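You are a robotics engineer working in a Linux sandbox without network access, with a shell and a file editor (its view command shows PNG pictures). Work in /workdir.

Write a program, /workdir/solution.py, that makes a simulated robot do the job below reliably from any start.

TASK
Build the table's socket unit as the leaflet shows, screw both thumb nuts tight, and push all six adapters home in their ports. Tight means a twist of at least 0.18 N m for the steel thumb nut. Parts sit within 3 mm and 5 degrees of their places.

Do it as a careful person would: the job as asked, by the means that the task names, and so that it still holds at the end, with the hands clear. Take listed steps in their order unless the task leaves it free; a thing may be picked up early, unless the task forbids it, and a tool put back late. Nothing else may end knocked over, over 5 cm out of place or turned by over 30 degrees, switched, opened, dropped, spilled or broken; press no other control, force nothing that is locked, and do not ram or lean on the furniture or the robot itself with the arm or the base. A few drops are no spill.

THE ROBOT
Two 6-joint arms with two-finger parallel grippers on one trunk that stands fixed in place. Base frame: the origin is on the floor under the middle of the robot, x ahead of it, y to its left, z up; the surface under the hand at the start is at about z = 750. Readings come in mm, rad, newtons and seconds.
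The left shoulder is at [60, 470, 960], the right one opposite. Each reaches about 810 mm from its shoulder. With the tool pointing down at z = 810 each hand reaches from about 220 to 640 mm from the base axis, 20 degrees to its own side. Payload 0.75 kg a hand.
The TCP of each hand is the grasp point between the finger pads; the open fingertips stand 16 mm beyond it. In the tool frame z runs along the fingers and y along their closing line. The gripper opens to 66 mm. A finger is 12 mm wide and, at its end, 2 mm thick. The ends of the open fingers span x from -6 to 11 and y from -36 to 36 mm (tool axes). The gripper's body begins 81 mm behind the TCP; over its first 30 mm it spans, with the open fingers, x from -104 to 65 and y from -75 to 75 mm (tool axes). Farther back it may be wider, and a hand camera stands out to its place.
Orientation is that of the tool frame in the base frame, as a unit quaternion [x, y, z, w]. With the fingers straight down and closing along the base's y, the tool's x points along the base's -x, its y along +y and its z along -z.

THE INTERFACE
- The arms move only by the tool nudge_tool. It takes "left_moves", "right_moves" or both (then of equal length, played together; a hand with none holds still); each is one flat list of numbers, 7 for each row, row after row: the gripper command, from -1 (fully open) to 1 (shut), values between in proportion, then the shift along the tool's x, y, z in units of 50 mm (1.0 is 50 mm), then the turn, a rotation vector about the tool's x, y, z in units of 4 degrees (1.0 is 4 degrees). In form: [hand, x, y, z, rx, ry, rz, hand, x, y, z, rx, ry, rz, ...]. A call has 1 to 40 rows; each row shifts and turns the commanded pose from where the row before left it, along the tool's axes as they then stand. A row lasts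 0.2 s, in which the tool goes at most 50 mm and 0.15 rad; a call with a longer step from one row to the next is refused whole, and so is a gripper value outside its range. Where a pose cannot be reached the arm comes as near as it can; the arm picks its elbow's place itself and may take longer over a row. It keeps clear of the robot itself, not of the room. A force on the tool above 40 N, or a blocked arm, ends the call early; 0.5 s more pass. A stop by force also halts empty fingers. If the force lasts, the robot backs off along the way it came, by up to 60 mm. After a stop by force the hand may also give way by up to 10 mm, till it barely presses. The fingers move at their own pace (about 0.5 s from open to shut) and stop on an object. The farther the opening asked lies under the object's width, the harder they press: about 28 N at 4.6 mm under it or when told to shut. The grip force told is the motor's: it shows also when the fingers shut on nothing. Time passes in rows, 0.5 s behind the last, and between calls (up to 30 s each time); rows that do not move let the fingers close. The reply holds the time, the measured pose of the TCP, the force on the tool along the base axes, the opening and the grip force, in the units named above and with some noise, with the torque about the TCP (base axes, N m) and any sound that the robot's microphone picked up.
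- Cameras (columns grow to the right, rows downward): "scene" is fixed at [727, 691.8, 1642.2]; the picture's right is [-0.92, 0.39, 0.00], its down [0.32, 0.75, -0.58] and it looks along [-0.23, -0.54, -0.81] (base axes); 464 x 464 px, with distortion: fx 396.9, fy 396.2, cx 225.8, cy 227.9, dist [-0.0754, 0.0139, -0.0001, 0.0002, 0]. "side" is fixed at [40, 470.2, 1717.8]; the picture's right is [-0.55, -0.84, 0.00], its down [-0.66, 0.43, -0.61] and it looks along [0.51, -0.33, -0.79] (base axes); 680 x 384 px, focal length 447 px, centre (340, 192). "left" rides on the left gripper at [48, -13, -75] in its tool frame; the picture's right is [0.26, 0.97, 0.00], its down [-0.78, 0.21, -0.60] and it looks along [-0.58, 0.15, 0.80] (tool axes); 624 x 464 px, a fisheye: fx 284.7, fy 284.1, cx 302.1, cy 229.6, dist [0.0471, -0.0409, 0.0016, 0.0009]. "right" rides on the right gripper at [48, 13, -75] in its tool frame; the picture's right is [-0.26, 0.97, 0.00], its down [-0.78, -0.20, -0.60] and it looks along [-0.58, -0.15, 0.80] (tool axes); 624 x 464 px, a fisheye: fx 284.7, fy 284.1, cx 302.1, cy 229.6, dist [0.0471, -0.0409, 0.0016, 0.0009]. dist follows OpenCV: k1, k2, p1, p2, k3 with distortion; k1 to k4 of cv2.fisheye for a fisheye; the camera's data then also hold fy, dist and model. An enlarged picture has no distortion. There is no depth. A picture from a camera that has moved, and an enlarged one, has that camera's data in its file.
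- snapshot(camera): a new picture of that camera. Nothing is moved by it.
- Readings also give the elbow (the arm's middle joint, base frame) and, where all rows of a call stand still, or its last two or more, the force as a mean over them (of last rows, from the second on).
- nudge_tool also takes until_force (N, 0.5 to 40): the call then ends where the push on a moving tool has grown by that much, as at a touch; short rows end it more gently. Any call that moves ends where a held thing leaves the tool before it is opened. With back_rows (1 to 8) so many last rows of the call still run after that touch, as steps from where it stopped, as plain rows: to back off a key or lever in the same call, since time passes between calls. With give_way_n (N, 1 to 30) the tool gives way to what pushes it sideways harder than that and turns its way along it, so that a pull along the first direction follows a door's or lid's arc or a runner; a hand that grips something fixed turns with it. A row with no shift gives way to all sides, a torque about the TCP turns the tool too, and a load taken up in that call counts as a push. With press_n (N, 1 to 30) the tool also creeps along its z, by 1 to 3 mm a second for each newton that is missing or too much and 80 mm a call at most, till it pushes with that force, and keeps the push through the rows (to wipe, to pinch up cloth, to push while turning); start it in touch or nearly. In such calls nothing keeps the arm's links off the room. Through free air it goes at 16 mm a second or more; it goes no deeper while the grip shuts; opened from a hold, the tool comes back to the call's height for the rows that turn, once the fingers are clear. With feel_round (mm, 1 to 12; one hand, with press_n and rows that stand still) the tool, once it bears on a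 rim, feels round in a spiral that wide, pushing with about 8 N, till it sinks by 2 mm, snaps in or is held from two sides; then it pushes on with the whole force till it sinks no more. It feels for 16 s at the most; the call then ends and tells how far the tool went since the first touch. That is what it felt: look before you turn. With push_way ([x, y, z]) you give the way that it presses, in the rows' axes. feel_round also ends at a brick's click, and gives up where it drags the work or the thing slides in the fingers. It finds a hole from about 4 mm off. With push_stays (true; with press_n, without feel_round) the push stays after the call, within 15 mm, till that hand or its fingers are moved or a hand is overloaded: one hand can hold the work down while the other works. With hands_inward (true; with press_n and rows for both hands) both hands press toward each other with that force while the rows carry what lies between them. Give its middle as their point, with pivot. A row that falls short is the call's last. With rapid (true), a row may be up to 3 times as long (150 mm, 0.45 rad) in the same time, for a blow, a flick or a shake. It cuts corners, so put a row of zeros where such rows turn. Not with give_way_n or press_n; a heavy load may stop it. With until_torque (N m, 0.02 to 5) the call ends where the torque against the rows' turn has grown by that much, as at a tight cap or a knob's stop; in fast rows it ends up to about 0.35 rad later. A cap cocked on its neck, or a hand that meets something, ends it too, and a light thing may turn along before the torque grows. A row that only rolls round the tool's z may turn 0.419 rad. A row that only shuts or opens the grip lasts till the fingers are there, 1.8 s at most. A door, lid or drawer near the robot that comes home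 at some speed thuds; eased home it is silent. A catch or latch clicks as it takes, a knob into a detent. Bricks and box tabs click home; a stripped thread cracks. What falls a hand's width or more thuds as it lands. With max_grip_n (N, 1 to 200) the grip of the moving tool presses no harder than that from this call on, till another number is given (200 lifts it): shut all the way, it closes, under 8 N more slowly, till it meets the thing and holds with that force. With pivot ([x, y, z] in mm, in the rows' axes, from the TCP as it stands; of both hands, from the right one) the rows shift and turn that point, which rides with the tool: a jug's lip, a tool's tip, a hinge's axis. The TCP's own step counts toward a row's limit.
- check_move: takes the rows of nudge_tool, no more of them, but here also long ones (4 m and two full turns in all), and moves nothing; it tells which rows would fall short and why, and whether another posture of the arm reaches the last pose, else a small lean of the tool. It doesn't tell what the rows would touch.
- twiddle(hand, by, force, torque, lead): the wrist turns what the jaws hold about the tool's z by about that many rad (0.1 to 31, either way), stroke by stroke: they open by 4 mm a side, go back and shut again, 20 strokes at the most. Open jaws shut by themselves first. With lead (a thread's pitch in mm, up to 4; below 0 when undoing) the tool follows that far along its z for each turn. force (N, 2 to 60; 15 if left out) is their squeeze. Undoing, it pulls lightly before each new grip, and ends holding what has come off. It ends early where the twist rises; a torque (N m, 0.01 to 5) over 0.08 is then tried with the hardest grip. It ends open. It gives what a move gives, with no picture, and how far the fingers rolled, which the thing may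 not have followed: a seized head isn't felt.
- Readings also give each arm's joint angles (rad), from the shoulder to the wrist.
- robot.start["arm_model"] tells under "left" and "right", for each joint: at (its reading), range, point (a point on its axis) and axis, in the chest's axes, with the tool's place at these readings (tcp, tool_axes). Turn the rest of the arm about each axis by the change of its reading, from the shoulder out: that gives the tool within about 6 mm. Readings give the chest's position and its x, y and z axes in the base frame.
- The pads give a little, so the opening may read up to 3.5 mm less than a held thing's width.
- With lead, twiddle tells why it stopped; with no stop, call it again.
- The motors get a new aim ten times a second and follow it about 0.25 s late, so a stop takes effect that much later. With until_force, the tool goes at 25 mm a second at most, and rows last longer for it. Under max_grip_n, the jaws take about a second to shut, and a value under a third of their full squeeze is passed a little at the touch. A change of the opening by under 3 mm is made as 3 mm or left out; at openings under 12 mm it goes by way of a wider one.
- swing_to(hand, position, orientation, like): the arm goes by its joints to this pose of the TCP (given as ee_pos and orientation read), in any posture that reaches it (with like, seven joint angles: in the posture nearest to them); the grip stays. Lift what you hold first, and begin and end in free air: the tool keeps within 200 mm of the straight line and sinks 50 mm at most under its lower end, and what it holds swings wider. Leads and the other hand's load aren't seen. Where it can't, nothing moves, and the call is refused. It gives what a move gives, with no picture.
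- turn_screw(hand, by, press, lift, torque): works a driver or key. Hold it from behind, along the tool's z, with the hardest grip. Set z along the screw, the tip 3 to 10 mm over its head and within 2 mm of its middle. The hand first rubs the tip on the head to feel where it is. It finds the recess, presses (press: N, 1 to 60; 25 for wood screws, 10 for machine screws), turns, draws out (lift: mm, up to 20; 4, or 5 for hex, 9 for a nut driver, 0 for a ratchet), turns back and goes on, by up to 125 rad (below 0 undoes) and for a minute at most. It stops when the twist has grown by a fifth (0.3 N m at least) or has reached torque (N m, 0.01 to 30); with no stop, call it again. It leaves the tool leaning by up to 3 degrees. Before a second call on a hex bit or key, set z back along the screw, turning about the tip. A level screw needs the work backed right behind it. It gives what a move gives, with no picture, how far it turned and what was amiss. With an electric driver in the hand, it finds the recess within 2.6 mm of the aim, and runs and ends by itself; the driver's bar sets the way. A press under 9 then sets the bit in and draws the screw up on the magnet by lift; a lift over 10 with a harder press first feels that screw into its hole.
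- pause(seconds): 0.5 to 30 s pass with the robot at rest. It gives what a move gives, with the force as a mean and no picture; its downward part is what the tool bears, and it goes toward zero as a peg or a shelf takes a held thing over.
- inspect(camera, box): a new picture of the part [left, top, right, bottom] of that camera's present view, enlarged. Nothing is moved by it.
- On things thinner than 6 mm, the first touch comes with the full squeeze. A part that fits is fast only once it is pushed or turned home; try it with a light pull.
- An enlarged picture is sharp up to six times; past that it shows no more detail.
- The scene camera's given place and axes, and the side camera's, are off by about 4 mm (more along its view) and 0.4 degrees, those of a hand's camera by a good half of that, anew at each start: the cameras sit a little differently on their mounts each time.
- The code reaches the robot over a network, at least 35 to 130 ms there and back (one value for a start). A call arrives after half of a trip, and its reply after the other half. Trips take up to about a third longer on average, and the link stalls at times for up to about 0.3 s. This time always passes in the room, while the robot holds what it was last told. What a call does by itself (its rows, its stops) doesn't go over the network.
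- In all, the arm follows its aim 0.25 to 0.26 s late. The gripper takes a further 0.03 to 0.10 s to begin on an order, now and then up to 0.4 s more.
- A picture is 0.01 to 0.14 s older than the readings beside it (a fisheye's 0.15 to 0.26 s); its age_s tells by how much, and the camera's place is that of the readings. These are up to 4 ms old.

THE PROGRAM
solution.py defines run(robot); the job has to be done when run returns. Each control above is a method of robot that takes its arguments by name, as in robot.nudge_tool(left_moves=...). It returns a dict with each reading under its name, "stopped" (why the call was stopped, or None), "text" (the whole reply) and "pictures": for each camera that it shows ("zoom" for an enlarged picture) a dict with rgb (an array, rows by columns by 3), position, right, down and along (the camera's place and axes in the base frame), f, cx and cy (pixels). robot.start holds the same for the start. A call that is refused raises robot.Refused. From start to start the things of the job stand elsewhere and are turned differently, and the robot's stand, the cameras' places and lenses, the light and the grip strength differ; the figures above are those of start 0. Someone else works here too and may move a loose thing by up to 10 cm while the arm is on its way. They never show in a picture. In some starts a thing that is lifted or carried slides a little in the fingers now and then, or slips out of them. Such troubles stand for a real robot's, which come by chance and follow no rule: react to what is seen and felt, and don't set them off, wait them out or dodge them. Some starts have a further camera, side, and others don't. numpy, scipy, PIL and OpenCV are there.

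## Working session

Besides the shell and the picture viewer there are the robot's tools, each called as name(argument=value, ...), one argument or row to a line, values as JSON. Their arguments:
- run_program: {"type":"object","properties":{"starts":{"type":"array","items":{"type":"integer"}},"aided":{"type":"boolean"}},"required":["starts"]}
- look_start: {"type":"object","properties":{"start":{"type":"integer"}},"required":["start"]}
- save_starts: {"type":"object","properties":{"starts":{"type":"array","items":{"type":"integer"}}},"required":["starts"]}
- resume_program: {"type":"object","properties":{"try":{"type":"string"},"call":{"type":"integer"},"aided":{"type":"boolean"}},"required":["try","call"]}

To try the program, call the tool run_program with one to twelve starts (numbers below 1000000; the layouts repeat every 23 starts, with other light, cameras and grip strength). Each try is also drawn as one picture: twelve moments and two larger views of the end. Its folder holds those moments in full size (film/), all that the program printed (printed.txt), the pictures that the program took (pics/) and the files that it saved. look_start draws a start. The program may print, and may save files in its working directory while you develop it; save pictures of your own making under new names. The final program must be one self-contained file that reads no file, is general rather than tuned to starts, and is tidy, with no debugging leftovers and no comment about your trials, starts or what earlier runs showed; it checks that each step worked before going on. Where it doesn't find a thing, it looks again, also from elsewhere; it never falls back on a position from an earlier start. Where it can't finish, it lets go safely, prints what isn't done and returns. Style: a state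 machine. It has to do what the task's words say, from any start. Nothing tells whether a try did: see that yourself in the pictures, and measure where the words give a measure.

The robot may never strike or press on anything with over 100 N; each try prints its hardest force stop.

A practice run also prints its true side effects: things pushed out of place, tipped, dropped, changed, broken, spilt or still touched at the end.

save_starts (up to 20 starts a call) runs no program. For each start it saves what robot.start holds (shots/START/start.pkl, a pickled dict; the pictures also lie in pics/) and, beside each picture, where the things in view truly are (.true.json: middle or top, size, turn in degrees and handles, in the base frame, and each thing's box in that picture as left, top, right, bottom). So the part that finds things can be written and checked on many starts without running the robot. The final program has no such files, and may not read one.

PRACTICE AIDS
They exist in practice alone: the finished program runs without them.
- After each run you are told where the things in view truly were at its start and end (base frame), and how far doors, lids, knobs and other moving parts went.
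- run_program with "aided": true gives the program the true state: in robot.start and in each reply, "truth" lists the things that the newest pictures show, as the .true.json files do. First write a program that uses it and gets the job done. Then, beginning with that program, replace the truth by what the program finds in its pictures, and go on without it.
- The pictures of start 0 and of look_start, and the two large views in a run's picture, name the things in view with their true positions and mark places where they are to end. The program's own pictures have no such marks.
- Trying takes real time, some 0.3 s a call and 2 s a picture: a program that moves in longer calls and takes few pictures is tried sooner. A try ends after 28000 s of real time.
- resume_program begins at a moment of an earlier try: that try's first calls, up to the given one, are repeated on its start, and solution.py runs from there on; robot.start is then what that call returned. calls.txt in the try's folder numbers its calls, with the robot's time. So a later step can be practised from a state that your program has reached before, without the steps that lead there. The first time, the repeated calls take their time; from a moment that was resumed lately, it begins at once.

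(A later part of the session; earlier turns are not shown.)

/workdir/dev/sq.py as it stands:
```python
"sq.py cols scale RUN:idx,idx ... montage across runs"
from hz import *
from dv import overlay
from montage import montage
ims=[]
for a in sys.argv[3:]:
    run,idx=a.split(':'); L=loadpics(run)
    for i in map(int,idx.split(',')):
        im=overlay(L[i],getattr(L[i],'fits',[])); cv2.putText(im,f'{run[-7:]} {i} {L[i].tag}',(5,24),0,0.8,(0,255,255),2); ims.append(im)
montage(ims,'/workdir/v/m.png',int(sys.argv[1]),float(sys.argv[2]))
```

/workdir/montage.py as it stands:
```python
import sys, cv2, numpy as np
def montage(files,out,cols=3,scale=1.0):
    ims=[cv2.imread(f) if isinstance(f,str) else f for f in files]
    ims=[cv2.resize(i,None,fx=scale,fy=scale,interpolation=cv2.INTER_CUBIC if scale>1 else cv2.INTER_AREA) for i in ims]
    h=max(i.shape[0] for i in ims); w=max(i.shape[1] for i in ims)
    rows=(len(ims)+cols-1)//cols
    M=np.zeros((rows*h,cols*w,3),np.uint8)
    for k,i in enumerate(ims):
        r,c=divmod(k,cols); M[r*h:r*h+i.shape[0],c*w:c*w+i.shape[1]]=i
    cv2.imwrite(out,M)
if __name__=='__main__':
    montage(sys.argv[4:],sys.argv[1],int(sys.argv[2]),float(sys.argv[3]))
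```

```bash
cd /workdir && cat src/75_lookout.py
```

```text
# ---------------------------------------------------------------- finding things

WORK_AREA = (250, -600, TABLE_Z + 20), (830, 600, TABLE_Z + 20)
LABEL_PLACES = [(490, 0), (490, 110), (490, -110), (570, 0), (410, 0)]


def tone_map(rgb, tone):
    """From 0 to 1: how well colours suit a part."""
    hue, depth = hue_and_depth(rgb)
    if tone in HUES:
        return likeness(hue, depth, tone)
    value, plain = rgb.mean(-1), np.clip((0.3 - depth) / 0.1, 0, 1)
    if tone == "white":
        return plain * np.clip((value - 1.08) / 0.15, 0, 1)
    return plain if tone == "steel" else np.clip((0.62 - value) / 0.15, 0, 1)


def local_mean(values, weights, sigma):
    blurred = [cv2.GaussianBlur(image.astype(np.float32), (0, 0), sigma) for image in (values * weights, weights)]
    return blurred[0] / (blurred[1] + 0.05)


def patches(view, colour, radius, free, most):
    """The free points of a view from above that look most like a thing of this colour and size, with table round it."""
    size, value = min(0.25 * radius, 16) / view.step, view.rgb.mean(2)
    plain = tone_map(view.rgb, "steel")
    table = local_mean(plain * (value > 0.45), free, 25 / view.step)
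    if colour == "steel":
        tone = 3.5 * np.sqrt(np.abs(cv2.cornerMinEigenVal(np.minimum(value, 1.5), 7))) * local_mean(plain, free, 2 * size) ** 3
        score = local_mean(tone, free, size)
    else:
        tone = tone_map(view.rgb, colour)
        score = local_mean(tone, free, size) - local_mean(tone, free, 0.75 * radius / view.step)
    whole = cv2.erode(view.seen.astype(np.uint8), np.ones((13, 13), np.uint8))
    score *= whole * np.clip((table - 0.15) / 0.25, 0, 1)
    points, weights, score, spots = view.points[free], tone[free] ** 2, score[free], []
    while len(spots) < most and score.max(initial=0) > 0.28:
        peak = spot = points[score.argmax()]
        for _ in range(5):
            close = np.linalg.norm(points - spot, axis=1) < 1.1 * radius
            spot = np.average(points[close], axis=0, weights=weights[close] + 1e-6)
        spots.append(spot)
        score[close | (np.linalg.norm(points - peak, axis=1) < 20)] = 0
    return spots


def promising_spots(view, part, free, most):
    """Spots of the table before which the part may lie. The switch module also shows by its red button."""
    spots, eye = patches(view, part.tone, part.radius, free, most), view.picture.pose[:3, 3]
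    if part.tone != "black":
        return spots
    buttons = [toward(spot, eye, TABLE_Z + MODULE_TOP) for spot in patches(view, "red", 12.0, free, most - 1)]
    return [toward(button - MODULE_TOP / 2 * Z, eye, TABLE_Z + 1) for button in buttons] + spots


def body_points(part, pose):
    low, high = part.shape.boxes[0]
    return apply(pose, grid(0.8 * low + 0.2 * high, 0.2 * low + 0.8 * high, 0.2 * part.radius))


def looks_like(picture, part, pose, solids):
    """Whether the picture has a part's colour where it would be in this pose, but not round it."""
    def colours_at(points):
        colours = picture.colours(picture.pixels(points)[None])[0][picture.shows(points, solids)]
        return colours * (1.2 if part.tone == "white" else 1)

    inside = colours_at(body_points(part, pose))
    outside = colours_at(apply(pose, part.middle) + 1.2 * part.radius * np.c_[WAYS, np.zeros(len(WAYS))])
    if len(inside) == 0 or tone_map(inside, part.tone).mean() < 0.45:
        return False
    if part.tone not in HUES or len(outside) == 0:
        return True
    as_bright = outside.max(1) > 0.65 * np.median(inside.max(1))
    return (tone_map(outside, part.tone) * as_bright).mean() < 0.25


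def enough_support(part):
    """The share of its edges that has to be found before a part counts as recognised."""
    return 0.64 if part.tone in HUES else 0.74 if part.kind == "nut" else 0.85


class Lookout(Bench):
    """Finds the housing and the parts with the hands' cameras."""

    searches = 0

    def go_to_view(self, arm, poses, costs):
        """Takes a hand to the cheapest of the poses that is clear, and returns its number."""
        costs = costs + 0.12 * effort(arm.joints, arm.joints_for(poses))
        index = first_clear(poses, costs, self.obstacles(), self.balls(arm), 22)
        if index is None:
            raise Blocked("no viewpoint is clear")
        self.travel(arm, poses[index])
        return index

    def look_down_on(self, arm, point):
        poses, ways = viewpoints(arm, point, 330, 0.45)
        self.go_to_view(arm, poses, 1.2 * ways[:, 2] + 0.36 * np.abs((poses @ arm.mount)[:, 0, 0]))

    def find_housing(self, arm):
        """Looks for the housing's row of labels."""
        for x, y in LABEL_PLACES:
            self.look_down_on(arm, np.array([x, y * arm.side, TABLE_Z]))
            picture = self.rig.picture(arm)
            best = self.fit_afresh(picture)
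            if best.support > 0.7:
                if self.housing is None:
                    self.calibration.restart(shift(*best.pose[:2, 3], TABLE_Z) @ turn(Z, heading(best.pose[:3, 0])))
                self.learn_housing(picture, best)
                return
        raise Trouble("the housing wasn't found")

    def find_housing_again(self, arm):
        """Looks at the housing from where it is seen well, in case it has slid."""
        self.housing_may_have_slid(4.0, 12.0)
        for x, y in ((0, -40), (-60 * arm.side, -110)):
            self.look_down_on(arm, apply(self.housing, (x, y, 0)))
            picture = self.rig.picture(arm, apply(self.housing, 1.2 * HOUSING_CORNERS))
            if self.fit_housing(picture, 0.8, widely=True) is not None:
                return

    def calibrate(self, arm):
        """Looks at the housing from the places that tell most about this arm's errors."""
        self.find_housing(arm)
        sightings, visited = 0, [arm.joints]
        for _ in range(8):
            poses, ways = viewpoints(arm, apply(self.housing, (-50 * arm.side, 0, 15)), 240)
            poses = poses[ways[:, 2] < -0.6]
            joints = arm.joints_for(poses)
            gains = np.array([self.calibration.gain(arm, angles) for angles in joints])
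            again = sum(effort(earlier, joints) < 1.0 for earlier in visited)
            self.go_to_view(arm, poses, 5 * again - gains)
            visited.append(arm.joints)
            picture = self.rig.picture(arm, apply(self.housing, HOUSING_CORNERS))
            sightings += self.fit_housing(picture, least=0.84) is not None
            if sightings == 4:
                break
        self.fixtures = [(self.housing @ pose, low, high) for pose, low, high in LEAFLET_BOXES]

    def overviews(self, arm, cells):
        """Tool poses over the table, and how well each shows each of the cells."""
        targets = grid((330, -120 * arm.side, TABLE_Z), (730, 480 * arm.side, TABLE_Z), 140)
        poses = np.concatenate([viewpoints(arm, target, 330, 0.45)[0][self.searches % 7::7] for target in targets])
        camera, solids = arm.camera, box_solids(self.fixtures)
        fingers = [planes_in(inverse(arm.mount), planes) for planes in finger_solids(FULL_OPENING)]
        rims = (cells[:, None] + 30 * np.array([X, -X, Y, -Y])).reshape(-1, 3)
        qualities = []
        for pose in poses @ arm.mount:
            local, rays = apply(inverse(pose), rims), pose[:3, 3] - cells
            seen = camera.inside(camera.project(local), 20) & ~hidden(np.zeros(3), local, fingers)
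            seen = seen.reshape(-1, 4).all(1) & ~hidden(pose[:3, 3], cells, solids)
            distance = np.linalg.norm(rays, axis=1)
            qualities.append(seen * np.clip((rays[:, 2] / distance - 0.5) / 0.25, 0, 1) * np.clip((560 - distance) / 160, 0, 1))
        return poses, np.array(qualities)

    def look_for(self, parts, near, most):
        """Goes from view to view over the table, at first round a point, till the parts are found.

        In each view it tries so many spots for each missing part."""
        cells = grid(*WORK_AREA, 58)
        wish = np.where(cells[:, 0] > 340, 1.0, 0.15)
        if near is not None:
            wish = 0.1 * wish + 4 * np.exp(-((cells - near)[:, :2] ** 2).sum(1) / 120 ** 2)
        options = {arm: self.overviews(arm, cells) for arm in self.arms}
        last, self.searches = None, self.searches + 1
        for _ in range(14):
            if all(part.pose is not None for part in parts):
                break
            arm = max(self.arms, key=lambda arm: (options[arm][1] @ wish).max() * (1.6 if arm is last else 1))
            poses, qualities = options[arm]
            arm.set_grip(FULL_OPENING)
            gains = qualities @ wish
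            index = self.go_to_view(arm, poses, -3 * gains / gains.max())
            self.search_view(arm, most)
            wish, last = wish * (1 - 0.9 * qualities[index]), arm
            qualities[np.linalg.norm(poses[:, :3, 3] - poses[index, :3, 3], axis=1) < 50] *= 0.3

    def search_view(self, arm, most):
        """Takes a closer look at each spot in view that may be a missing part."""
        picture = self.rig.picture(arm)
        view, tried = Overhead(picture, (540, 0, TABLE_Z + 1), 620, 2.0), []
        for part in sorted(self.missing(), key=lambda part: (part.tone not in HUES, part.kind != "hood", part.kind == "nut")):
            for spot in promising_spots(view, part, self.unexplained(view), most):
                if part.pose is None and not any(tone == part.tone and norm(spot - other) < 20 for tone, other in tried):
                    tried.append((part.tone, spot))
                    self.identify(arm, spot, [other for other in self.missing() if other.tone == part.tone])

    def unexplained(self, view):
        """The cells of a view from above that are seen well, and show nothing known."""
        rays = view.points - view.picture.pose[:3, 3]
        near = (np.linalg.norm(rays, axis=2) < 560) & (unit(rays)[..., 2] < -0.5)
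        near &= ((view.points > np.subtract(WORK_AREA[0], 50)) & (view.points < np.add(WORK_AREA[1], 40))).all(2)
        boxes = self.fixed_boxes() + [box for part in self.lying() for box in part.placed_boxes()]
        return near & (cv2.erode(view.shown(box_solids(boxes, 2)).astype(np.uint8), np.ones((5, 5), np.uint8)) > 0)

    def missing(self):
        return [part for part in self.parts if part.pose is None and all(arm.load is not part for arm in self.arms)]

    def identify(self, arm, spot, parts):
        """Finds out which of the parts, if any, lies between the camera and a spot of the table."""
        middle = toward(spot, (arm.tool @ arm.mount)[:3, 3], TABLE_Z + 25)
        half = max(1.5 * part.radius + 18 for part in parts)
        part, fit = self.recognise(self.rig.picture(arm, middle + half * np.array([X, -X, Y, -Y])), spot, parts)
        if part is not None:
            part.pose, part.sure = fit.pose, False
        return part

    def recognise(self, picture, spot, parts):
        """The part that fits best over a spot, with its fit. The likelier ways of lying are tried first."""
        best, solids = (0.0, None, NO_FIT), self.solids()
        for rank in range(3):
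            for part in {part.kind: part for part in reversed(parts)}.values():
                poses = [moved(pose, toward(spot, picture.pose[:3, 3], apply(pose, part.middle)[2]) * (1, 1, 0))
                         for pose in part.ways_of_lying()[rank]]
                if poses:
                    fit = self.fit_lying(picture, part, poses, leaning=rank == 1)
                    margin = fit.support - enough_support(part) - (0.0, 0.04, 0.12)[rank]
                    if margin > best[0] and fit.count > 25 and looks_like(picture, part, fit.pose, solids):
                        best = (margin, part, fit)
            if best[1] is not None and (best[2].support > 0.88 or best[1].kind != "plug"):
                break
        _, part, fit = best
        if part is None or picture.shows(body_points(part, fit.pose), solids).mean() < (0.5 if part.kind == "hood" else 0.7):
            return None, NO_FIT
        return part, fit

    def fit_lying(self, picture, part, poses, leaning):
        reach, degrees = 0.6 * part.radius + 10, (7.0, 7.0, 4.0) if leaning else (0.7, 0.7, 4.0)
        fit = self.fit_part(picture, part, poses, reach, degrees, 4.0, 5)
        if part.kind == "hood" and fit.support > 0.5:
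            fit = self.fit_part(picture, part, [fit.pose, fit.pose @ HALF_TURN], reach, degrees, 4.0, fine=True)
        return fit

    def go_near(self, part):
        """Takes the nearer hand to where its camera has a clear and close view of a part."""
        arm = min(self.arms, key=lambda arm: norm(arm.shoulder - part.centre))
        options = [viewpoints(arm, part.centre, distance + 0.7 * part.radius, 0.45) for distance in (170, 220, 280)]
        poses, ways = (np.concatenate(rows) for rows in zip(*options))
        poses, ways = poses[ways[:, 2] < -0.6], ways[ways[:, 2] < -0.6]
        eyes = (poses @ arm.mount)[:, :3, 3]
        costs = np.linalg.norm(eyes - part.centre, axis=1) / 80 + ((ways[:, 2] + 0.88) / 0.15) ** 2
        for point in body_points(part, part.pose)[::7]:
            costs += 0.3 * hidden(point, eyes, self.solids(part))
        arm.set_grip(FULL_OPENING)
        self.go_to_view(arm, poses, costs)
        return arm

    def in_plain_view(self, arm, part):
        camera = arm.tool @ arm.mount
        ray, corners = part.centre - camera[:3, 3], apply(part.pose, part.middle + 1.3 * (part.corners - part.middle))
        local = apply(inverse(camera), corners)
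        fingers = [planes_in(inverse(arm.mount), planes) for planes in finger_solids(arm.opening)]
        return (norm(ray) < 260 + part.radius and unit(ray)[2] < -0.7 and arm.camera.inside(arm.camera.project(local), 20).all()
                and not hidden(np.zeros(3), local, fingers).any()
                and hidden(camera[:3, 3], body_points(part, part.pose), self.solids(part)).mean() < 0.1)

    @staticmethod
    def in_reach_of_view(arm, part):
        return part.kind != "hood" and norm(apply(arm.tool, (0, 0, HOVER)) - part.centre) < 45

    def confirm(self):
        """Recognises each newly found part once more from close by, and forgets it if it isn't there."""
        while doubtful := [part for part in self.lying() if not part.sure]:
            first = max(doubtful, key=lambda part: part.centre[1])
            arm = self.go_near(first)
            for part in doubtful:
                if part is first or self.in_plain_view(arm, part):
                    spot, part.pose = toward(part.centre, (arm.tool @ arm.mount)[:3, 3], TABLE_Z), None
                    found = self.identify(arm, spot, [other for other in self.missing() if other.tone == part.tone])
                    if found is not None:
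                        found.sure = True

    def find(self, parts, near=None):
        for most in (2, 3, 4):
            if any(part.pose is None for part in parts):
                self.look_for(parts, near, most)
                self.confirm()

    def survey(self):
        self.find(self.parts)
        for tray in self.trays:
            tray.place_under(self.lying())
        self.surveyed = True
```

```bash
cd /workdir/dev && python3 sq.py 3 0.8 038_start125:128,129,130,136,137,143
```

```text
(no output)
```

View /workdir/v/m.png

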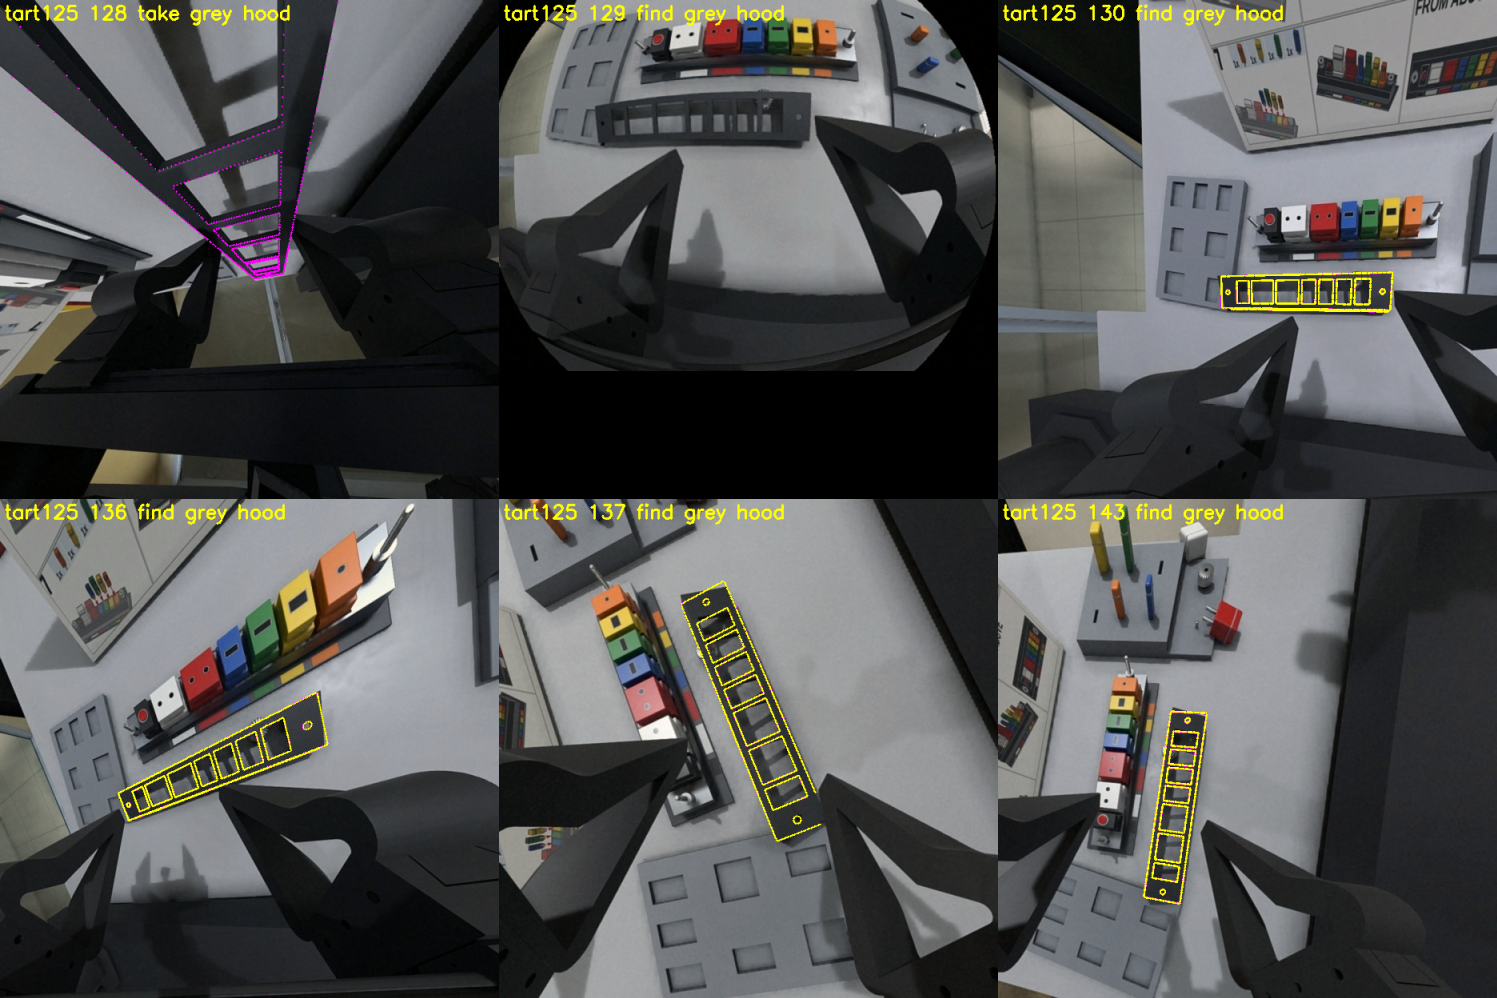

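```bash
cd /workdir && cat src/55_things.py src/70_bench.py
```

```text
# ---------------------------------------------------------------- the parts, and ways to hold them

PAD = 10.0
QUARTER_TURN, HALF_TURN = turn(Z, np.pi / 2), turn(Z, np.pi)
UPRIGHT, ON_FRONT, ON_BACK = np.eye(4), turn(X, np.pi / 2), turn(X, -np.pi / 2)
ON_LEFT, ON_RIGHT, UPSIDE_DOWN = turn(Y, np.pi / 2), turn(Y, -np.pi / 2), turn(X, np.pi)
Grasp = namedtuple("Grasp", "pose width cost")
Grasp.__doc__ = "The tool's pose in a part's axes, the width between the fingers, and how poor a hold it is."


def pinch(point, yaw, tilt):
    """The tool with its pads on a point of a part."""
    return shift(*point) @ hand_pointing(rad(yaw), rad(tilt)) @ shift(z=-PAD)


def module_grasps(colour):
    """By the body; or, where room or reach is short, by the near end of the head."""
    grasps = []
    for yaw, tilt in itertools.product((0, 90, 180, 270), range(-180, 180, 5)):
        lengthwise, cost = yaw % 180 == 0, (min(abs(tilt), 65) / 45) ** 2
        width, length = (MODULE_DEPTH, MODULE_WIDTH[colour])[::1 if lengthwise else -1]
        grasps.append(Grasp(pinch((0, 0, 25.5), yaw, tilt), width, cost))
        if 30 <= abs(tilt) <= 65:
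            near = -np.sign(tilt) * (length / 2 - 11.5) * apply(turn(Z, rad(yaw)), X)
            head = HEAD_DEPTH if lengthwise else width - 4
            grasps.append(Grasp(pinch(near + (0, 0, 33 + 6 * np.cos(rad(tilt)) + 4 * np.sin(rad(abs(tilt)))), yaw, tilt), head, cost + 2))
    return grasps


def plug_grasps(colour):
    """Those from which the hand's camera sees the plug end on cost more."""
    width, depth, height, _ = PLUGS[colour]
    grasps = []
    for yaw, tilt, part in itertools.product((0, 90, 180, 270), range(-130, 131, 5), (0.5, 0.72)):
        thin, pose = yaw % 180 == 0, pinch((0, 0, part * height), yaw, tilt)
        end_on = np.exp(-((tilt + 30) / 25) ** 2)
        cost = (min(abs(tilt), 65) / 55) ** 2 + 0.3 * (part > 0.6) + 0.2 * (not thin) + 1.2 * end_on
        if abs(tilt) <= 65 or not thin:
            grasps.append(Grasp(pose, depth if thin else width, cost))
        if not thin and part == 0.5 and abs(tilt) >= 30 and depth < 20:
            grasps.append(Grasp(shift(y=(depth / 2 - 10) * np.sign(pose[1, 2])) @ pose, width, cost + 1))
    if colour in CHARGERS:
        for face, yaw, tilt in itertools.product((ON_FRONT, ON_BACK), (0, 180), range(-50, 51, 5)):
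            pose = shift(z=height / 2) @ inverse(face) @ pinch((0, 0, 7.5), yaw, tilt)
            grasps.append(Grasp(pose, height, 3 + (tilt / 45) ** 2))
    return grasps


def nut_grasps():
    tilts = [0] + [side * tilt for tilt in (15, 30, 40, 48, 55, 90, 130) for side in (-1, 1)]
    return [Grasp(pinch((0, 0, 11), yaw, tilt), 2 * NUT_RADIUS, (min(abs(tilt), 60) / 40) ** 2)
            for yaw, tilt in itertools.product(range(0, 360, 15), tilts)]


def hood_grasps():
    """Across both sides, or by one rim with a finger in a window."""
    rim, grasps = HOOD_Y - HOOD_RIM / 2, []
    for yaw, tilt in itertools.product((0, 180), range(-55, 56, 5)):
        grasps.append(Grasp(pinch((0, 0, 12), yaw, tilt), 2 * HOOD_Y, (tilt / 45) ** 2))
        for x, y in itertools.product((BAYS[colour] for colour in ("white", "red", "blue", "green", "yellow")), (-rim, rim)):
            grasps.append(Grasp(pinch((x, y, 15), yaw, tilt), HOOD_RIM, 2.5 + (tilt / 45) ** 2 + (x / 60) ** 2))
    return grasps


class Thing:
    """Something on the table, made of boxes. Its pose is None till it is found."""

    def __init__(self, shape, more_boxes=()):
        self.shape = shape
        self.boxes = shape.boxes + [np.array(box, float) for box in more_boxes]
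        self.corners = np.concatenate([box_corners(low, high) for low, high in self.boxes])
        self.middle = (shape.boxes[0][0] + shape.boxes[-1][1]) / 2
        self.radius = np.linalg.norm(self.corners - self.middle, axis=1).max()
        self.pose = None

    @property
    def centre(self):
        return apply(self.pose, self.middle)

    def placed_boxes(self):
        return [(self.pose, low, high) for low, high in self.boxes]

    def solids(self):
        return [planes_in(self.pose, planes) for planes in self.shape.solids]


class Tray(Thing):
    """A tray with slots, given by the colours of the parts that belong in them."""

    def __init__(self, kind, blocks, pins, slots):
        shape = Shape(4.0)
        for low, high in blocks:
            shape.block(low, high, foot=False)
        super().__init__(shape.done(), [((x - 2.5, y - 2.5, 0), (x + 2.5, y + 2.5, 20)) for x, y in pins])
        self.kind, self.slots = kind, slots

    def place_under(self, parts):
        """Takes the pose that puts most of the parts in their slots, if two or more are.

        A plug that was taken to stand crosswise in its slot is set right."""
        parts = [part for part in parts if part.kind == self.kind and part.colour in self.slots and part.pose[2, 2] > 0.9]
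        slots = np.array([(*self.slots[part.colour], 0) for part in parts], float)
        places = np.array([(*part.pose[:2, 3], TABLE_Z) for part in parts])
        best = 1.0
        for i, j in itertools.combinations(range(len(parts)), 2):
            yaw = heading(places[j] - places[i]) - heading(slots[j] - slots[i])
            pose = shift(*(places[i] + places[j]) / 2) @ turn(Z, yaw) @ shift(*-(slots[i] + slots[j]) / 2)
            lined_up = np.array([abs(part.pose[:3, 0] @ pose[:3, 0]) > np.cos(rad(7)) for part in parts])
            score = (lined_up * np.maximum(0, 1 - (np.linalg.norm(apply(pose, slots) - places, axis=1) / 8) ** 2)).sum()
            if score > best:
                best, self.pose = score, pose
        for part, slot in zip(parts, slots):
            if self.pose is not None and self.kind == "plug" and norm((part.pose[:3, 3] - apply(self.pose, slot))[:2]) < 6:
                if abs(part.pose[:3, 0] @ self.pose[:3, 0]) < 0.3:
                    part.pose = part.pose @ QUARTER_TURN


PLUG_TRAY_TOP = 24.5


def all_trays():
    return [Tray("module", [((-45, -37, 0), (135, 213, 10))], [],
                 {"white": (0, 0), "green": (95, 0), "yellow": (-5, 90), "red": (90, 90), "blue": (-15, 180),
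                  "orange": (40, 180), "black": (95, 180)}),
            Tray("plug", [((-45, -112, 0), (135, -35, 8)), ((-45, -35, 0), (135, 135, PLUG_TRAY_TOP))], [(0, -80), (85, -80)],
                 {"blue": (0, 0), "orange": (0, 55), "green": (90, 55), "yellow": (90, 105)})]


class Part(Thing):
    """A thing to be built in. Its seats are given in the housing's axes; so is its pose once it sits in one."""

    def __init__(self, kind, colour, shape, grasps, seats):
        tips = []
        if kind == "plug":
            width, depth, _, tip = PLUGS[colour]
            tips = [((-0.35 * width, -0.2 * depth, -tip), (0.35 * width, 0.2 * depth, 0))]
        super().__init__(shape, tips)
        self.kind, self.colour, self.grasps, self.seats = kind, colour, grasps, seats
        self.name = f"{colour} {kind}"
        self.tone = "steel" if kind == "nut" else colour
        self.seated_shape = hood_shape(windows={}) if kind == "hood" else shape
        self.pieces = hood_pieces() if kind == "hood" else [] if kind == "nut" else shape.boxes
        self.balls = np.concatenate([box_balls(np.eye(4), low, high, 7.0 if kind == "hood" else 4.0)
                                     for low, high in self.boxes])
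        self.in_housing = self.last_seen = None
        self.sure = self.fast = self.done = self.dropped = False
        self.failed_grasps = []

    def lose(self, point):
        self.pose, self.in_housing, self.last_seen = None, None, point
        self.done = self.dropped = False

    def leans(self):
        """Whether it rests on none of its faces."""
        return self.kind != "nut" and np.abs(self.pose[2, :3]).max() < np.cos(rad(7))

    def resting(self, face, x, y, yaw, level=TABLE_Z):
        """The part's pose as it lies on one of its faces with its middle over a point."""
        pose = turn(Z, yaw) @ face @ shift(*-self.middle)
        return moved(pose, (x, y, level - apply(pose, self.corners)[:, 2].min()))

    def ways_of_lying(self):
        """Poses over the room's origin: the usual ones, those that lean on something, and those after a fall."""
        def turns(faces, span, level=TABLE_Z):
            return [self.resting(face, 0, 0, rad(yaw), level) for face in faces
                    for yaw in np.arange(0, span, min(12, 550 / self.radius))]

        if self.kind == "hood":
            return turns([UPRIGHT], 360), [], []
        if self.kind == "nut":
            return turns([UPRIGHT], 1) + turns([ON_FRONT], 360), [], turns([UPSIDE_DOWN], 1)
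        if self.kind == "module":
            return turns([UPRIGHT], 180), [], turns([ON_FRONT, ON_LEFT], 360) + turns([UPSIDE_DOWN], 180)
        flat, fallen = turns([ON_FRONT], 360), turns([ON_LEFT], 360) + turns([UPSIDE_DOWN], 180)
        standing = turns([UPRIGHT], 180, TABLE_Z + PLUG_TRAY_TOP - PLUGS[self.colour].tip)
        leans = [X * angle for angle in (-28, -12, 12, 28)] + [Y * angle for angle in (-60, -36, -14, 14, 36, 60)]
        leaning = turns([frame(rot(rad(lean))) @ ON_FRONT for lean in leans], 360)
        return (flat + standing, leaning, fallen) if self.colour in CHARGERS else (standing, [], flat + fallen)

    def turned(self, pose, axis, angle):
        """The pose turned about the part's middle, round an axis of the room."""
        middle = apply(pose, self.middle)
        return shift(*middle) @ turn(axis, angle) @ shift(*-middle) @ pose


def all_parts():
    """The parts in the leaflet's order."""
    def either_way(x, z):
        return [shift(x, 0, z), shift(x, 0, z) @ HALF_TURN]

    def any_way(x, z):
        return [shift(x, 0, z) @ turn(Z, rad(yaw)) for yaw in range(0, 360, 30)]

    return ([Part("module", colour, module_shape(colour), module_grasps(colour), either_way(x, BAY_FLOOR))
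             for colour, x in BAYS.items()]
            + [Part("hood", "grey", hood_shape(), hood_grasps(), [shift(z=ROOF_TOP - HOOD_TOP)])]
            + [Part("nut", place, nut_shape(), nut_grasps(), any_way(x, ROOF_TOP))
               for place, x in (("right", STUD_X), ("left", -STUD_X))]
            + [Part("plug", colour, plug_shape(colour), plug_grasps(colour), either_way(BAYS[colour], BAY_FLOOR + MODULE_TOP))
               for colour in PLUGS])
# ---------------------------------------------------------------- what stands on the table, and moving among it

PARKED = np.array([0.2, -0.3, 1.75, 0.0, 1.5, 0.3])
HOUSING_BOXES = [((-162.4, -44.8, 0), (162.4, 44.8, 3.5)), ((-153.5, -26.2, 0), (153.5, 26.2, RIM))] + [
    ((x - half, -half, 0), (x + half, half, top))
    for x in (-STUD_X, STUD_X) for half, top in ((6.5, COLLAR_TOP), (3.0, STUD_TOP))]
HOUSING_CORNERS = box_corners((-162, -45, 0), (162, 45, RIM))
OWN_BODY = [(np.eye(4), (-300, -330, TABLE_Z), (125, 330, 1300)), (np.eye(4), (-300, -600, TABLE_Z), (180, 600, 835))]
UNSURVEYED = (np.eye(4), (340, -600, TABLE_Z), (900, 600, TABLE_Z + 80))
LOW_THINGS = (np.eye(4), (200, -600, TABLE_Z), (900, 600, TABLE_Z + 38))
BACK_OF_TABLE = (np.eye(4), (660, -330, TABLE_Z), (900, 330, TABLE_Z + 350))
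LEAFLET_BOXES = [(shift(y=150) @ turn(X, -rad(15)), (-195, 0, 0), (195, 20, 340)), (np.eye(4), (-195, 150, 0), (195, 345, 5))]


class Trouble(Exception):
    """A step didn't work out and has to be thought over. Its weight tells how much patience it uses up."""

    def __init__(self, text, weight=1):
        super().__init__(text)
        self.weight = weight


class Bench:
    """Knows where things are, and takes the hands and cameras to them."""

    def __init__(self, robot):
        self.rig = Rig(robot)
        self.arms, self.calibration = self.rig.arms, self.rig.calibration
        self.parts, self.trays = all_parts(), all_trays()
        self.housing_shape = housing_shape()
        self.fixtures = [BACK_OF_TABLE]
        self.surveyed, self.housing_seen = False, True

    @property
    def housing(self):
        return self.calibration.housing

    def part(self, colour, kind):
        return next(part for part in self.parts if (part.colour, part.kind) == (colour, kind))

    def lying(self, *skip):
        held = [arm.load for arm in self.arms]
        return [part for part in self.parts if part.pose is not None and part not in skip and part not in held]

    def fixed_boxes(self):
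        return self.fixtures + OWN_BODY + [(self.housing, *box) for box in HOUSING_BOXES if self.housing is not None]

    def known(self, *skip):
        return self.lying(*skip) + [tray for tray in self.trays if tray.pose is not None and tray not in skip]

    def obstacles(self, *skip, more=()):
        boxes = [box for thing in self.known(*skip) for box in thing.placed_boxes()]
        return Obstacles([*self.fixed_boxes(), *boxes, *more] + [UNSURVEYED] * (not self.surveyed))

    def solids(self, *skip):
        """What can hide a part from a camera."""
        return box_solids(self.fixed_boxes(), -0.4) + [planes for thing in self.known(*skip) for planes in thing.solids()]

    @staticmethod
    def hold(arm):
        """The pose of the held part in the tool's axes."""
        return arm.mount @ arm.load_in_view

    def balls(self, arm):
        balls = hand_balls(arm.opening)
        if arm.load is not None:
            own = arm.load.balls
            balls = np.r_[balls, np.c_[apply(self.hold(arm), own[:, :3]), own[:, 3]]]
        return balls

    def travel(self, arm, goal, rest=1):
        """Takes a hand to a pose, or to joint angles, once the other hand is out of the way."""
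        for other in self.arms:
            if other is not arm and np.abs(other.joints - PARKED).max() > 0.2:
                self.swing(other, PARKED, 0)
        self.swing(arm, arm.joints_for(goal) if goal.shape == (4, 4) else goal, rest)

    def swing(self, arm, joints, rest):
        """Goes high over the table where it can. A hand that is hemmed in rises first."""
        if np.isnan(joints).any():
            raise Blocked("a pose is out of reach")
        for _ in range(3):
            for obstacles in (self.obstacles(more=[LOW_THINGS]), self.obstacles()):
                stops = route(arm, arm.joints, joints, obstacles, self.balls(arm))
                if stops is not None:
                    self.rig.follow(arm, [q for a, b in zip(stops, stops[1:]) for q in self.rig.sweep(arm, a, b)], rest)
                    return
            self.rig.glide(arm, moved(arm.tool, (0, 0, 30)), 15)
        raise Blocked("no clear way was found")

    def spots(self, part, aside=False):
        """Poses in which a part can be laid down on the bare table, to be taken anew or to be out of the way."""
        obstacles, hood = self.obstacles(part), part.kind == "hood"
        places = np.array([shift(x, y, TABLE_Z + 8) for x in range(270, 421, 25) for y in range(-300, 301, 25)])
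        reach = balls_filling((-45, -175, -8), (45, 175, 8), 8) if hood else np.array([(0, 0, 0, part.radius + 12)])
        obstacles.table = False
        gaps = obstacles.gaps(places, reach, 30)
        wishes = [(330, 90), (330, -90)] if hood else [(310, 0), (310, 90), (310, -90), (310, 220), (310, -220)]
        if aside:
            wishes = [(300, 300), (300, -300)]
        costs = [np.linalg.norm(places[:, :2, 3] - wish, axis=1) - 4 * gaps + 1e4 * (gaps < 0) for wish in wishes]
        points = {tuple(places[cost.argmin(), :2, 3]) for cost in costs if cost.min() < 5e3}
        faces = [ON_FRONT, ON_BACK] if part.kind == "plug" else [UPRIGHT]
        if part.kind == "module" and part.pose is not None and part.pose[2, 2] < -0.5:
            faces += [ON_LEFT, ON_RIGHT]
        yaws = (-90, 90) if hood else (0,) if part.kind == "nut" else range(0, 360, 30)
        return [part.resting(face, x, y, rad(yaw)) for face in faces for x, y in sorted(points) for yaw in yaws]

    def neighbours(self, part, pose, reach):
        """The loose parts that lie within reach of a part in this pose, the nearest first."""
        own = Obstacles([(pose, low, high) for low, high in part.boxes], table=False)
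        gaps = {other: own.gaps(other.pose, other.balls, reach)[0] for other in self.lying(part) if other.in_housing is None}
        return sorted((other for other in gaps if gaps[other] < reach), key=gaps.get)

    def fit_housing(self, picture, least=0.6, widely=False):
        """Where the housing lies as this picture sees it; the calibration learns from that."""
        fit = self.fit_housing_at(picture, self.housing, picture.housing_doubt)
        if fit.support < 0.88:
            afresh = self.fit_afresh(picture, widely)
            if afresh.support > max(fit.support + 0.08, 0.8):
                fit = afresh
                if self.surveyed:
                    self.housing_may_have_slid(10.0, 30.0)
        self.housing_seen = fit.support >= least and fit.count >= 40
        if not self.housing_seen:
            return None
        seen = inverse(picture.pose) @ fit.pose
        self.learn_housing(picture, fit)
        return picture.pose @ seen

    def fit_housing_at(self, picture, guess, doubt):
        solids = self.load_solids(picture)
        for part in self.lying():
            pose = part.pose if part.in_housing is None else guess @ part.in_housing
            solids += [planes_in(pose, planes) for planes in part.shape.solids]
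        return fit_shape(picture, self.housing_shape, guess, doubt, solids)

    def fit_afresh(self, picture, widely=False):
        """Fits the housing by its row of labels; widely, also by its outline, anywhere near where it was."""
        fits = [self.fit_housing_at(picture, guess, spread(guess, (5, 5, 4), (8, 8, 25))) for guess in label_rows(picture, TABLE_Z)]
        if widely:
            view = Overhead(picture, apply(self.housing, (0, 0, LABEL_Z)), 240, 1.6, self.load_solids(picture))
            poses = [self.housing @ turn(Z, rad(angle)) for angle in np.arange(-12, 13, 1.0)]
            fits += [self.fit_housing_at(picture, guess, spread(guess, (0.7, 0.7, 1.0), 2.0))
                     for _, guess in view.search(housing_shape(bays=False), poses, 40, 4)]
        return max([NO_FIT] + [fit for fit in fits if fit.count > 110], key=lambda fit: fit.support)

    def housing_may_have_slid(self, degrees, mm):
        self.calibration.restart(self.housing, degrees, mm)

    def learn_housing(self, picture, fit):
        self.calibration.add(picture, fit)
        for part in self.parts:
            if part.in_housing is not None:
                part.pose = self.housing @ part.in_housing

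    def fit_part(self, picture, part, poses, reach, degrees=(1.0, 1.0, 4.0), depth=3.0, most=3, fine=False):
        """The best fit of a part that lies within reach of one of the poses, which share their middle."""
        solids, middle = self.solids(part), apply(poses[0], part.middle)
        view = Overhead(picture, middle, 1.6 * part.radius + reach, part.radius / (80 if fine else 36), solids)
        fits = [NO_FIT._replace(pose=poses[0])]
        for _, pose in view.search(part.shape, poses, reach, most):
            middle = apply(pose, part.middle)
            ray = np.r_[0, 0, 0, depth * unit(middle - picture.pose[:3, 3])]
            doubt = spread(shift(*middle), degrees, 0.03 * part.radius) + np.outer(ray, ray)
            fits.append(fit_shape(picture, part.shape, pose, doubt, solids, tries=16))
        return max(fits, key=lambda fit: fit.support)

    def look_again(self, arm, part):
        """Fits a part near where it was, from where the hand is. Tells whether it is there."""
        angles, good, least = ((0, -2, 2), 0.82, 0.72) if part.kind == "hood" else ((0, -10, 10), 0.65, 0.5)
        poses, best = [part.turned(part.pose, Z, rad(angle)) for angle in angles], NO_FIT
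        for reach in (14, 35):
            corners = part.middle + (1 + reach / part.radius) * (part.corners - part.middle)
            fit = self.fit_part(self.rig.picture(arm, apply(part.pose, corners)), part, poses, reach)
            if fit.support > best.support + 0.08 and (reach < 20 or fit.support > good):
                best = fit
            if best.support > good:
                break
        if best.support > least:
            spin = rotvec(inverse(part.pose) @ best.pose)[2] if part.kind == "nut" else 0.0
            part.pose = best.pose @ turn(Z, -spin)
        return best.support > least

    def fit_load(self, picture, others=()):
        """Fits the held part: at first as if it had hardly moved in the fingers, at last as if it had slid or swung.

        A fit that strays from the hold as it was taken has to be the better by a handicap."""
        arm, part, solids = picture.arm, picture.arm.load, self.solids()
        pads, latest = picture.pose @ inverse(arm.mount) @ shift(z=PAD), picture.pose @ arm.load_in_view
        taken = [picture.pose @ guess for guess in (arm.first_in_view, *others)]
        ribs_show = part.kind == "hood" and latest[2, 3] > TABLE_Z + 35
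        near = [latest] * (arm.load_in_view is not arm.first_in_view) + [latest @ shift(x=mm) for mm in (-6, -3, 3, 6) if ribs_show]
        ways = [way - (way @ pads[:3, 1]) * pads[:3, 1] for way in (-Z, pads[:3, 2])]
        slid = [moved(pads @ turn(Y, rad(angle)) @ inverse(pads) @ latest, step) for angle in (0, -15, 15, -30, 30)
                for step in (0 * Z, *(mm * way for way in ways for mm in (6, 13)))]
        tight, loose = spread(pads, (0.7, 2.0, 0.7), (1.5, 0.8, 1.5)), spread(pads, (3.0, 12.0, 3.0), (4.0, 1.0, 4.0))
        caution = 0.08 if part.kind == "plug" and part.colour not in CHARGERS else 0.01
        score, best, strayed = -1.0, NO_FIT, False
        for guesses, doubt, handicap, enough in ((taken, tight, 0.0, 1.0), (near, tight, caution, 0.72),
                                                 ([latest], loose, caution + 0.1, 0.62), (slid, loose / 3, caution + 0.2, 0.0)):
            for guess in guesses:
                fit = fit_shape(picture, part.shape, guess, doubt, solids, widest=90)
                if fit.support - handicap > score and fit.count >= 0.6 * best.count:
                    score, best, strayed = fit.support - handicap, fit, guess is not taken[0] and guess is not latest or doubt is not tight
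            if score > enough:
                break
        if best.support > 0.45:
            arm.load_in_view = inverse(picture.pose) @ best.pose
            if strayed:
                arm.first_in_view = arm.load_in_view
        return best

    @staticmethod
    def load_solids(picture):
        arm = picture.arm
        return [] if arm.load is None else [planes_in(picture.pose @ arm.load_in_view, planes) for planes in arm.load.shape.solids]
```

```bash
cd /workdir/dev && python3 lg.py 038_start127 1340 1462 | cut -c1-200 | head -90
```

```text
== 038_start127
1342 [783] TAKE red plug left w36 40H>50L to [513 123]
1351.2 #173 red plug sup 0.90 n 201 moved [-0.9 -1.3 -2.0] [0.4 -0.2 0.2]
1355.2 crept [-0.6 0.1 -0.9] [0.3 0.1 0]
1356.2 shut 34.7 32.7
1359 #174 load sup 0.75 n 202 change [-0.1 0.4 1.9] r[0.9 2.3 0.1] w 34.7
1359 [793] INSERT red plug left w36 53L>53L to [513 123]
1365 #175 load sup 0.87 n 203 change [0.8 0 -2.5] r[-0.1 -2.6 0] w 34.7
1367.7 crept [1.2 0.6 0.5] [0 -0.2 0.1] at [515 123 833]
1367.7 #176 load sup 0.84 n 201 change [0 0.1 0.1] r[-1.7 -0.0 -0.4] w 34.7
1367.7 #177 housing None
1367.7 seat rel [1.1 -1.4 32.5] r[-0.1 -0.7 1.7]
1369.2 crept [0 -0.3 -2.2] [0.3 0.1 0] rel [-0.1 0 25.8] r[0.1 -0.3 0.0]
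1370 crept [0.1 -0.3 0.8] [0.3 -0.1 -0.1] rel [-0.1 -0.2 25.8] r[-0.0 -0.2 -0.1]
1371.2 crept [-0.2 0.8 0.8] [-0.2 -0.4 0] rel [0.7 0 22.8] r[-0.3 0.2 0.0]
1372.6 crept [-0.9 0.5 -0.6] [-0.2 0.1 0.2] rel [0.4 1 17.4] r[0.1 0.2 0.1]
1374.4 press 3 rel [1.6 0.9 14] r[0.3 0.2 0.4] F [3 -2 4]
1376.2 press 10 rel [1.5 0.9 6.3] r[0.4 0.5 0.5] F [4 -3 9]
1378 press 10 rel [1.3 0.6 3.4] r[0.2 0.3 0.3] F [-1 0 16]
1379.8 ! nudge_tool heard: snap
1379.8 press 10 rel [1.2 0.6 -0.8] r[0.1 0.4 0.2] F [-2 2 15]
1381.6 press 15 rel [1 0.4 -1.1] r[0.0 0 -0.1] F [-5 5 21]
1381.6 #178 load sup 0.86 n 164 change [0 -0.1 0] r[1.2 -0.0 0.4] w 34.7
1381.6 #179 housing [0 0 -0.2] r[-0.0 0 -0.0]
1381.6 seat rel [0.5 0.2 -0.9] r[0 0.4 -1.2]
1387 [814] CHECK red plug
1387 #180 housing [0.1 -0.1 -0.1] r[-0.0 0 -0.0]
1387 #181 red plug sup 0.90 n 168 moved [-0.0 -0.0 0.0] [0 0 0]
1387 #181 height -0.2
1387 [816] TAKE blue plug right w9 55L>55L to [513 83]
1396.1 #182 blue plug sup 0.73 n 43 moved [0.1 3.5 0.8] [0 -0.3 -3]
1400 crept [0.3 -1.4 0.4] [-0.2 0.2 -0.1]
1401 shut 7.8 33.1
1403.8 #183 load sup 0.83 n 62 change [0.2 0.6 -4.5] r[0.8 1.2 0.3] w 7.8
1403.8 [826] PUT_AWAY blue plug
1410.3 #184 load sup 0.87 n 62 change [0.1 -0.1 0.1] r[-0.2 0.5 0.1] w 7.8
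1414 press 4 at [277 -214 758] F [-6 -6 15]
1418.8 TROUBLE the blue plug couldn't be fitted as it was held
1418.8 [834] RECOVER blue plug
1418.8 [834] FIND blue plug
1425.9 #186 blue plug sup 0.50 n 34 moved [-3.9 1.2 -0.5] [0.4 0.6 153.4]
1425.9 #186 blue plug sup 0.87 n 48 moved [-15.2 -11.4 2.6] [-46.5 81.1 46.6]
1425.9 identify blue [291.7 -224.7] -> ['blue plug']
1425.9 view right [350 -249 1053] missing []
1428.9 near blue plug
1428.9 #187 blue plug sup 0.29 n 62 moved [-1.2 3.0 -3] [0 -0.6 144.5]
1428.9 #187 blue plug sup 0.74 n 69 moved [-17.9 -10.0 2.4] [-46.1 81 46.6]
1428.9 identify blue [291.8 -224.3] -> []
1434.5 #189 blue plug sup 0.31 n 75 moved [5.6 1.4 -0.3] [0 -0.3 135.5]
1434.5 #189 blue plug sup 0.88 n 84 moved [-15.5 -11.5 0.4] [-46 80.6 46.6]
1434.5 identify blue [290.1 -221.6] -> ['blue plug']
1434.5 view right [388 -381 1041] missing []
1437.9 near blue plug
1437.9 #190 blue plug sup 0.29 n 85 moved [2.6 0.0 2.4] [-0.4 0 159.2]
1437.9 #190 blue plug sup 0.71 n 88 moved [-16.4 -10.7 3.0] [-46.5 80.9 46.6]
1437.9 identify blue [291.4 -223.3] -> []
1444.1 #192 blue plug sup 0.36 n 52 moved [-3.2 11.2 1.3] [0 -0.1 150.8]
1444.1 #192 blue plug sup 0.94 n 72 moved [-15.4 -7.1 3.1] [-46.3 80.9 46.4]
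1444.1 identify blue [292.7 -231.2] -> ['blue plug']
1444.1 view right [346 -100 1081] missing []
1447.5 near blue plug
1447.5 #193 blue plug sup 0.38 n 73 moved [-10.1 -0.0 1.7] [0.4 -0.3 149.1]
1447.5 #193 blue plug sup 0.91 n 78 moved [-17.7 -7.6 3.0] [-46.4 80.7 46.7]
1447.5 identify blue [293.5 -230.4] -> ['blue plug']
1447.5 TROUBLE no way was found to handle the blue plug
1447.5 [849] RECOVER blue plug
1447.5 [849] FIND blue plug
1456.2 #195 blue plug sup 0.29 n 40 moved [3.4 -6.8 -1.1] [0.1 0.1 -1.1]
1456.2 #195 blue plug sup 0.86 n 86 moved [-14.0 -10.3 1.2] [-46.5 81.5 46.4]
1456.2 identify blue [288.8 -225.9] -> ['blue plug']
1456.2 view right [423 -242 1042] missing []
1459.1 near blue plug
1459.1 #196 blue plug sup 0.37 n 61 moved [-1.6 0.8 -1.2] [-0.3 0 153.1]
1459.1 #196 blue plug sup 0.88 n 68 moved [-16.2 -9.2 3.3] [-46.5 80.9 46.9]
1459.1 identify blue [290.9 -225.4] -> ['blue plug']
1459.1 TROUBLE no way was found to handle the blue plug
1459.1 [854] RECOVER blue plug
1459.1 [854] FIND blue plug
```

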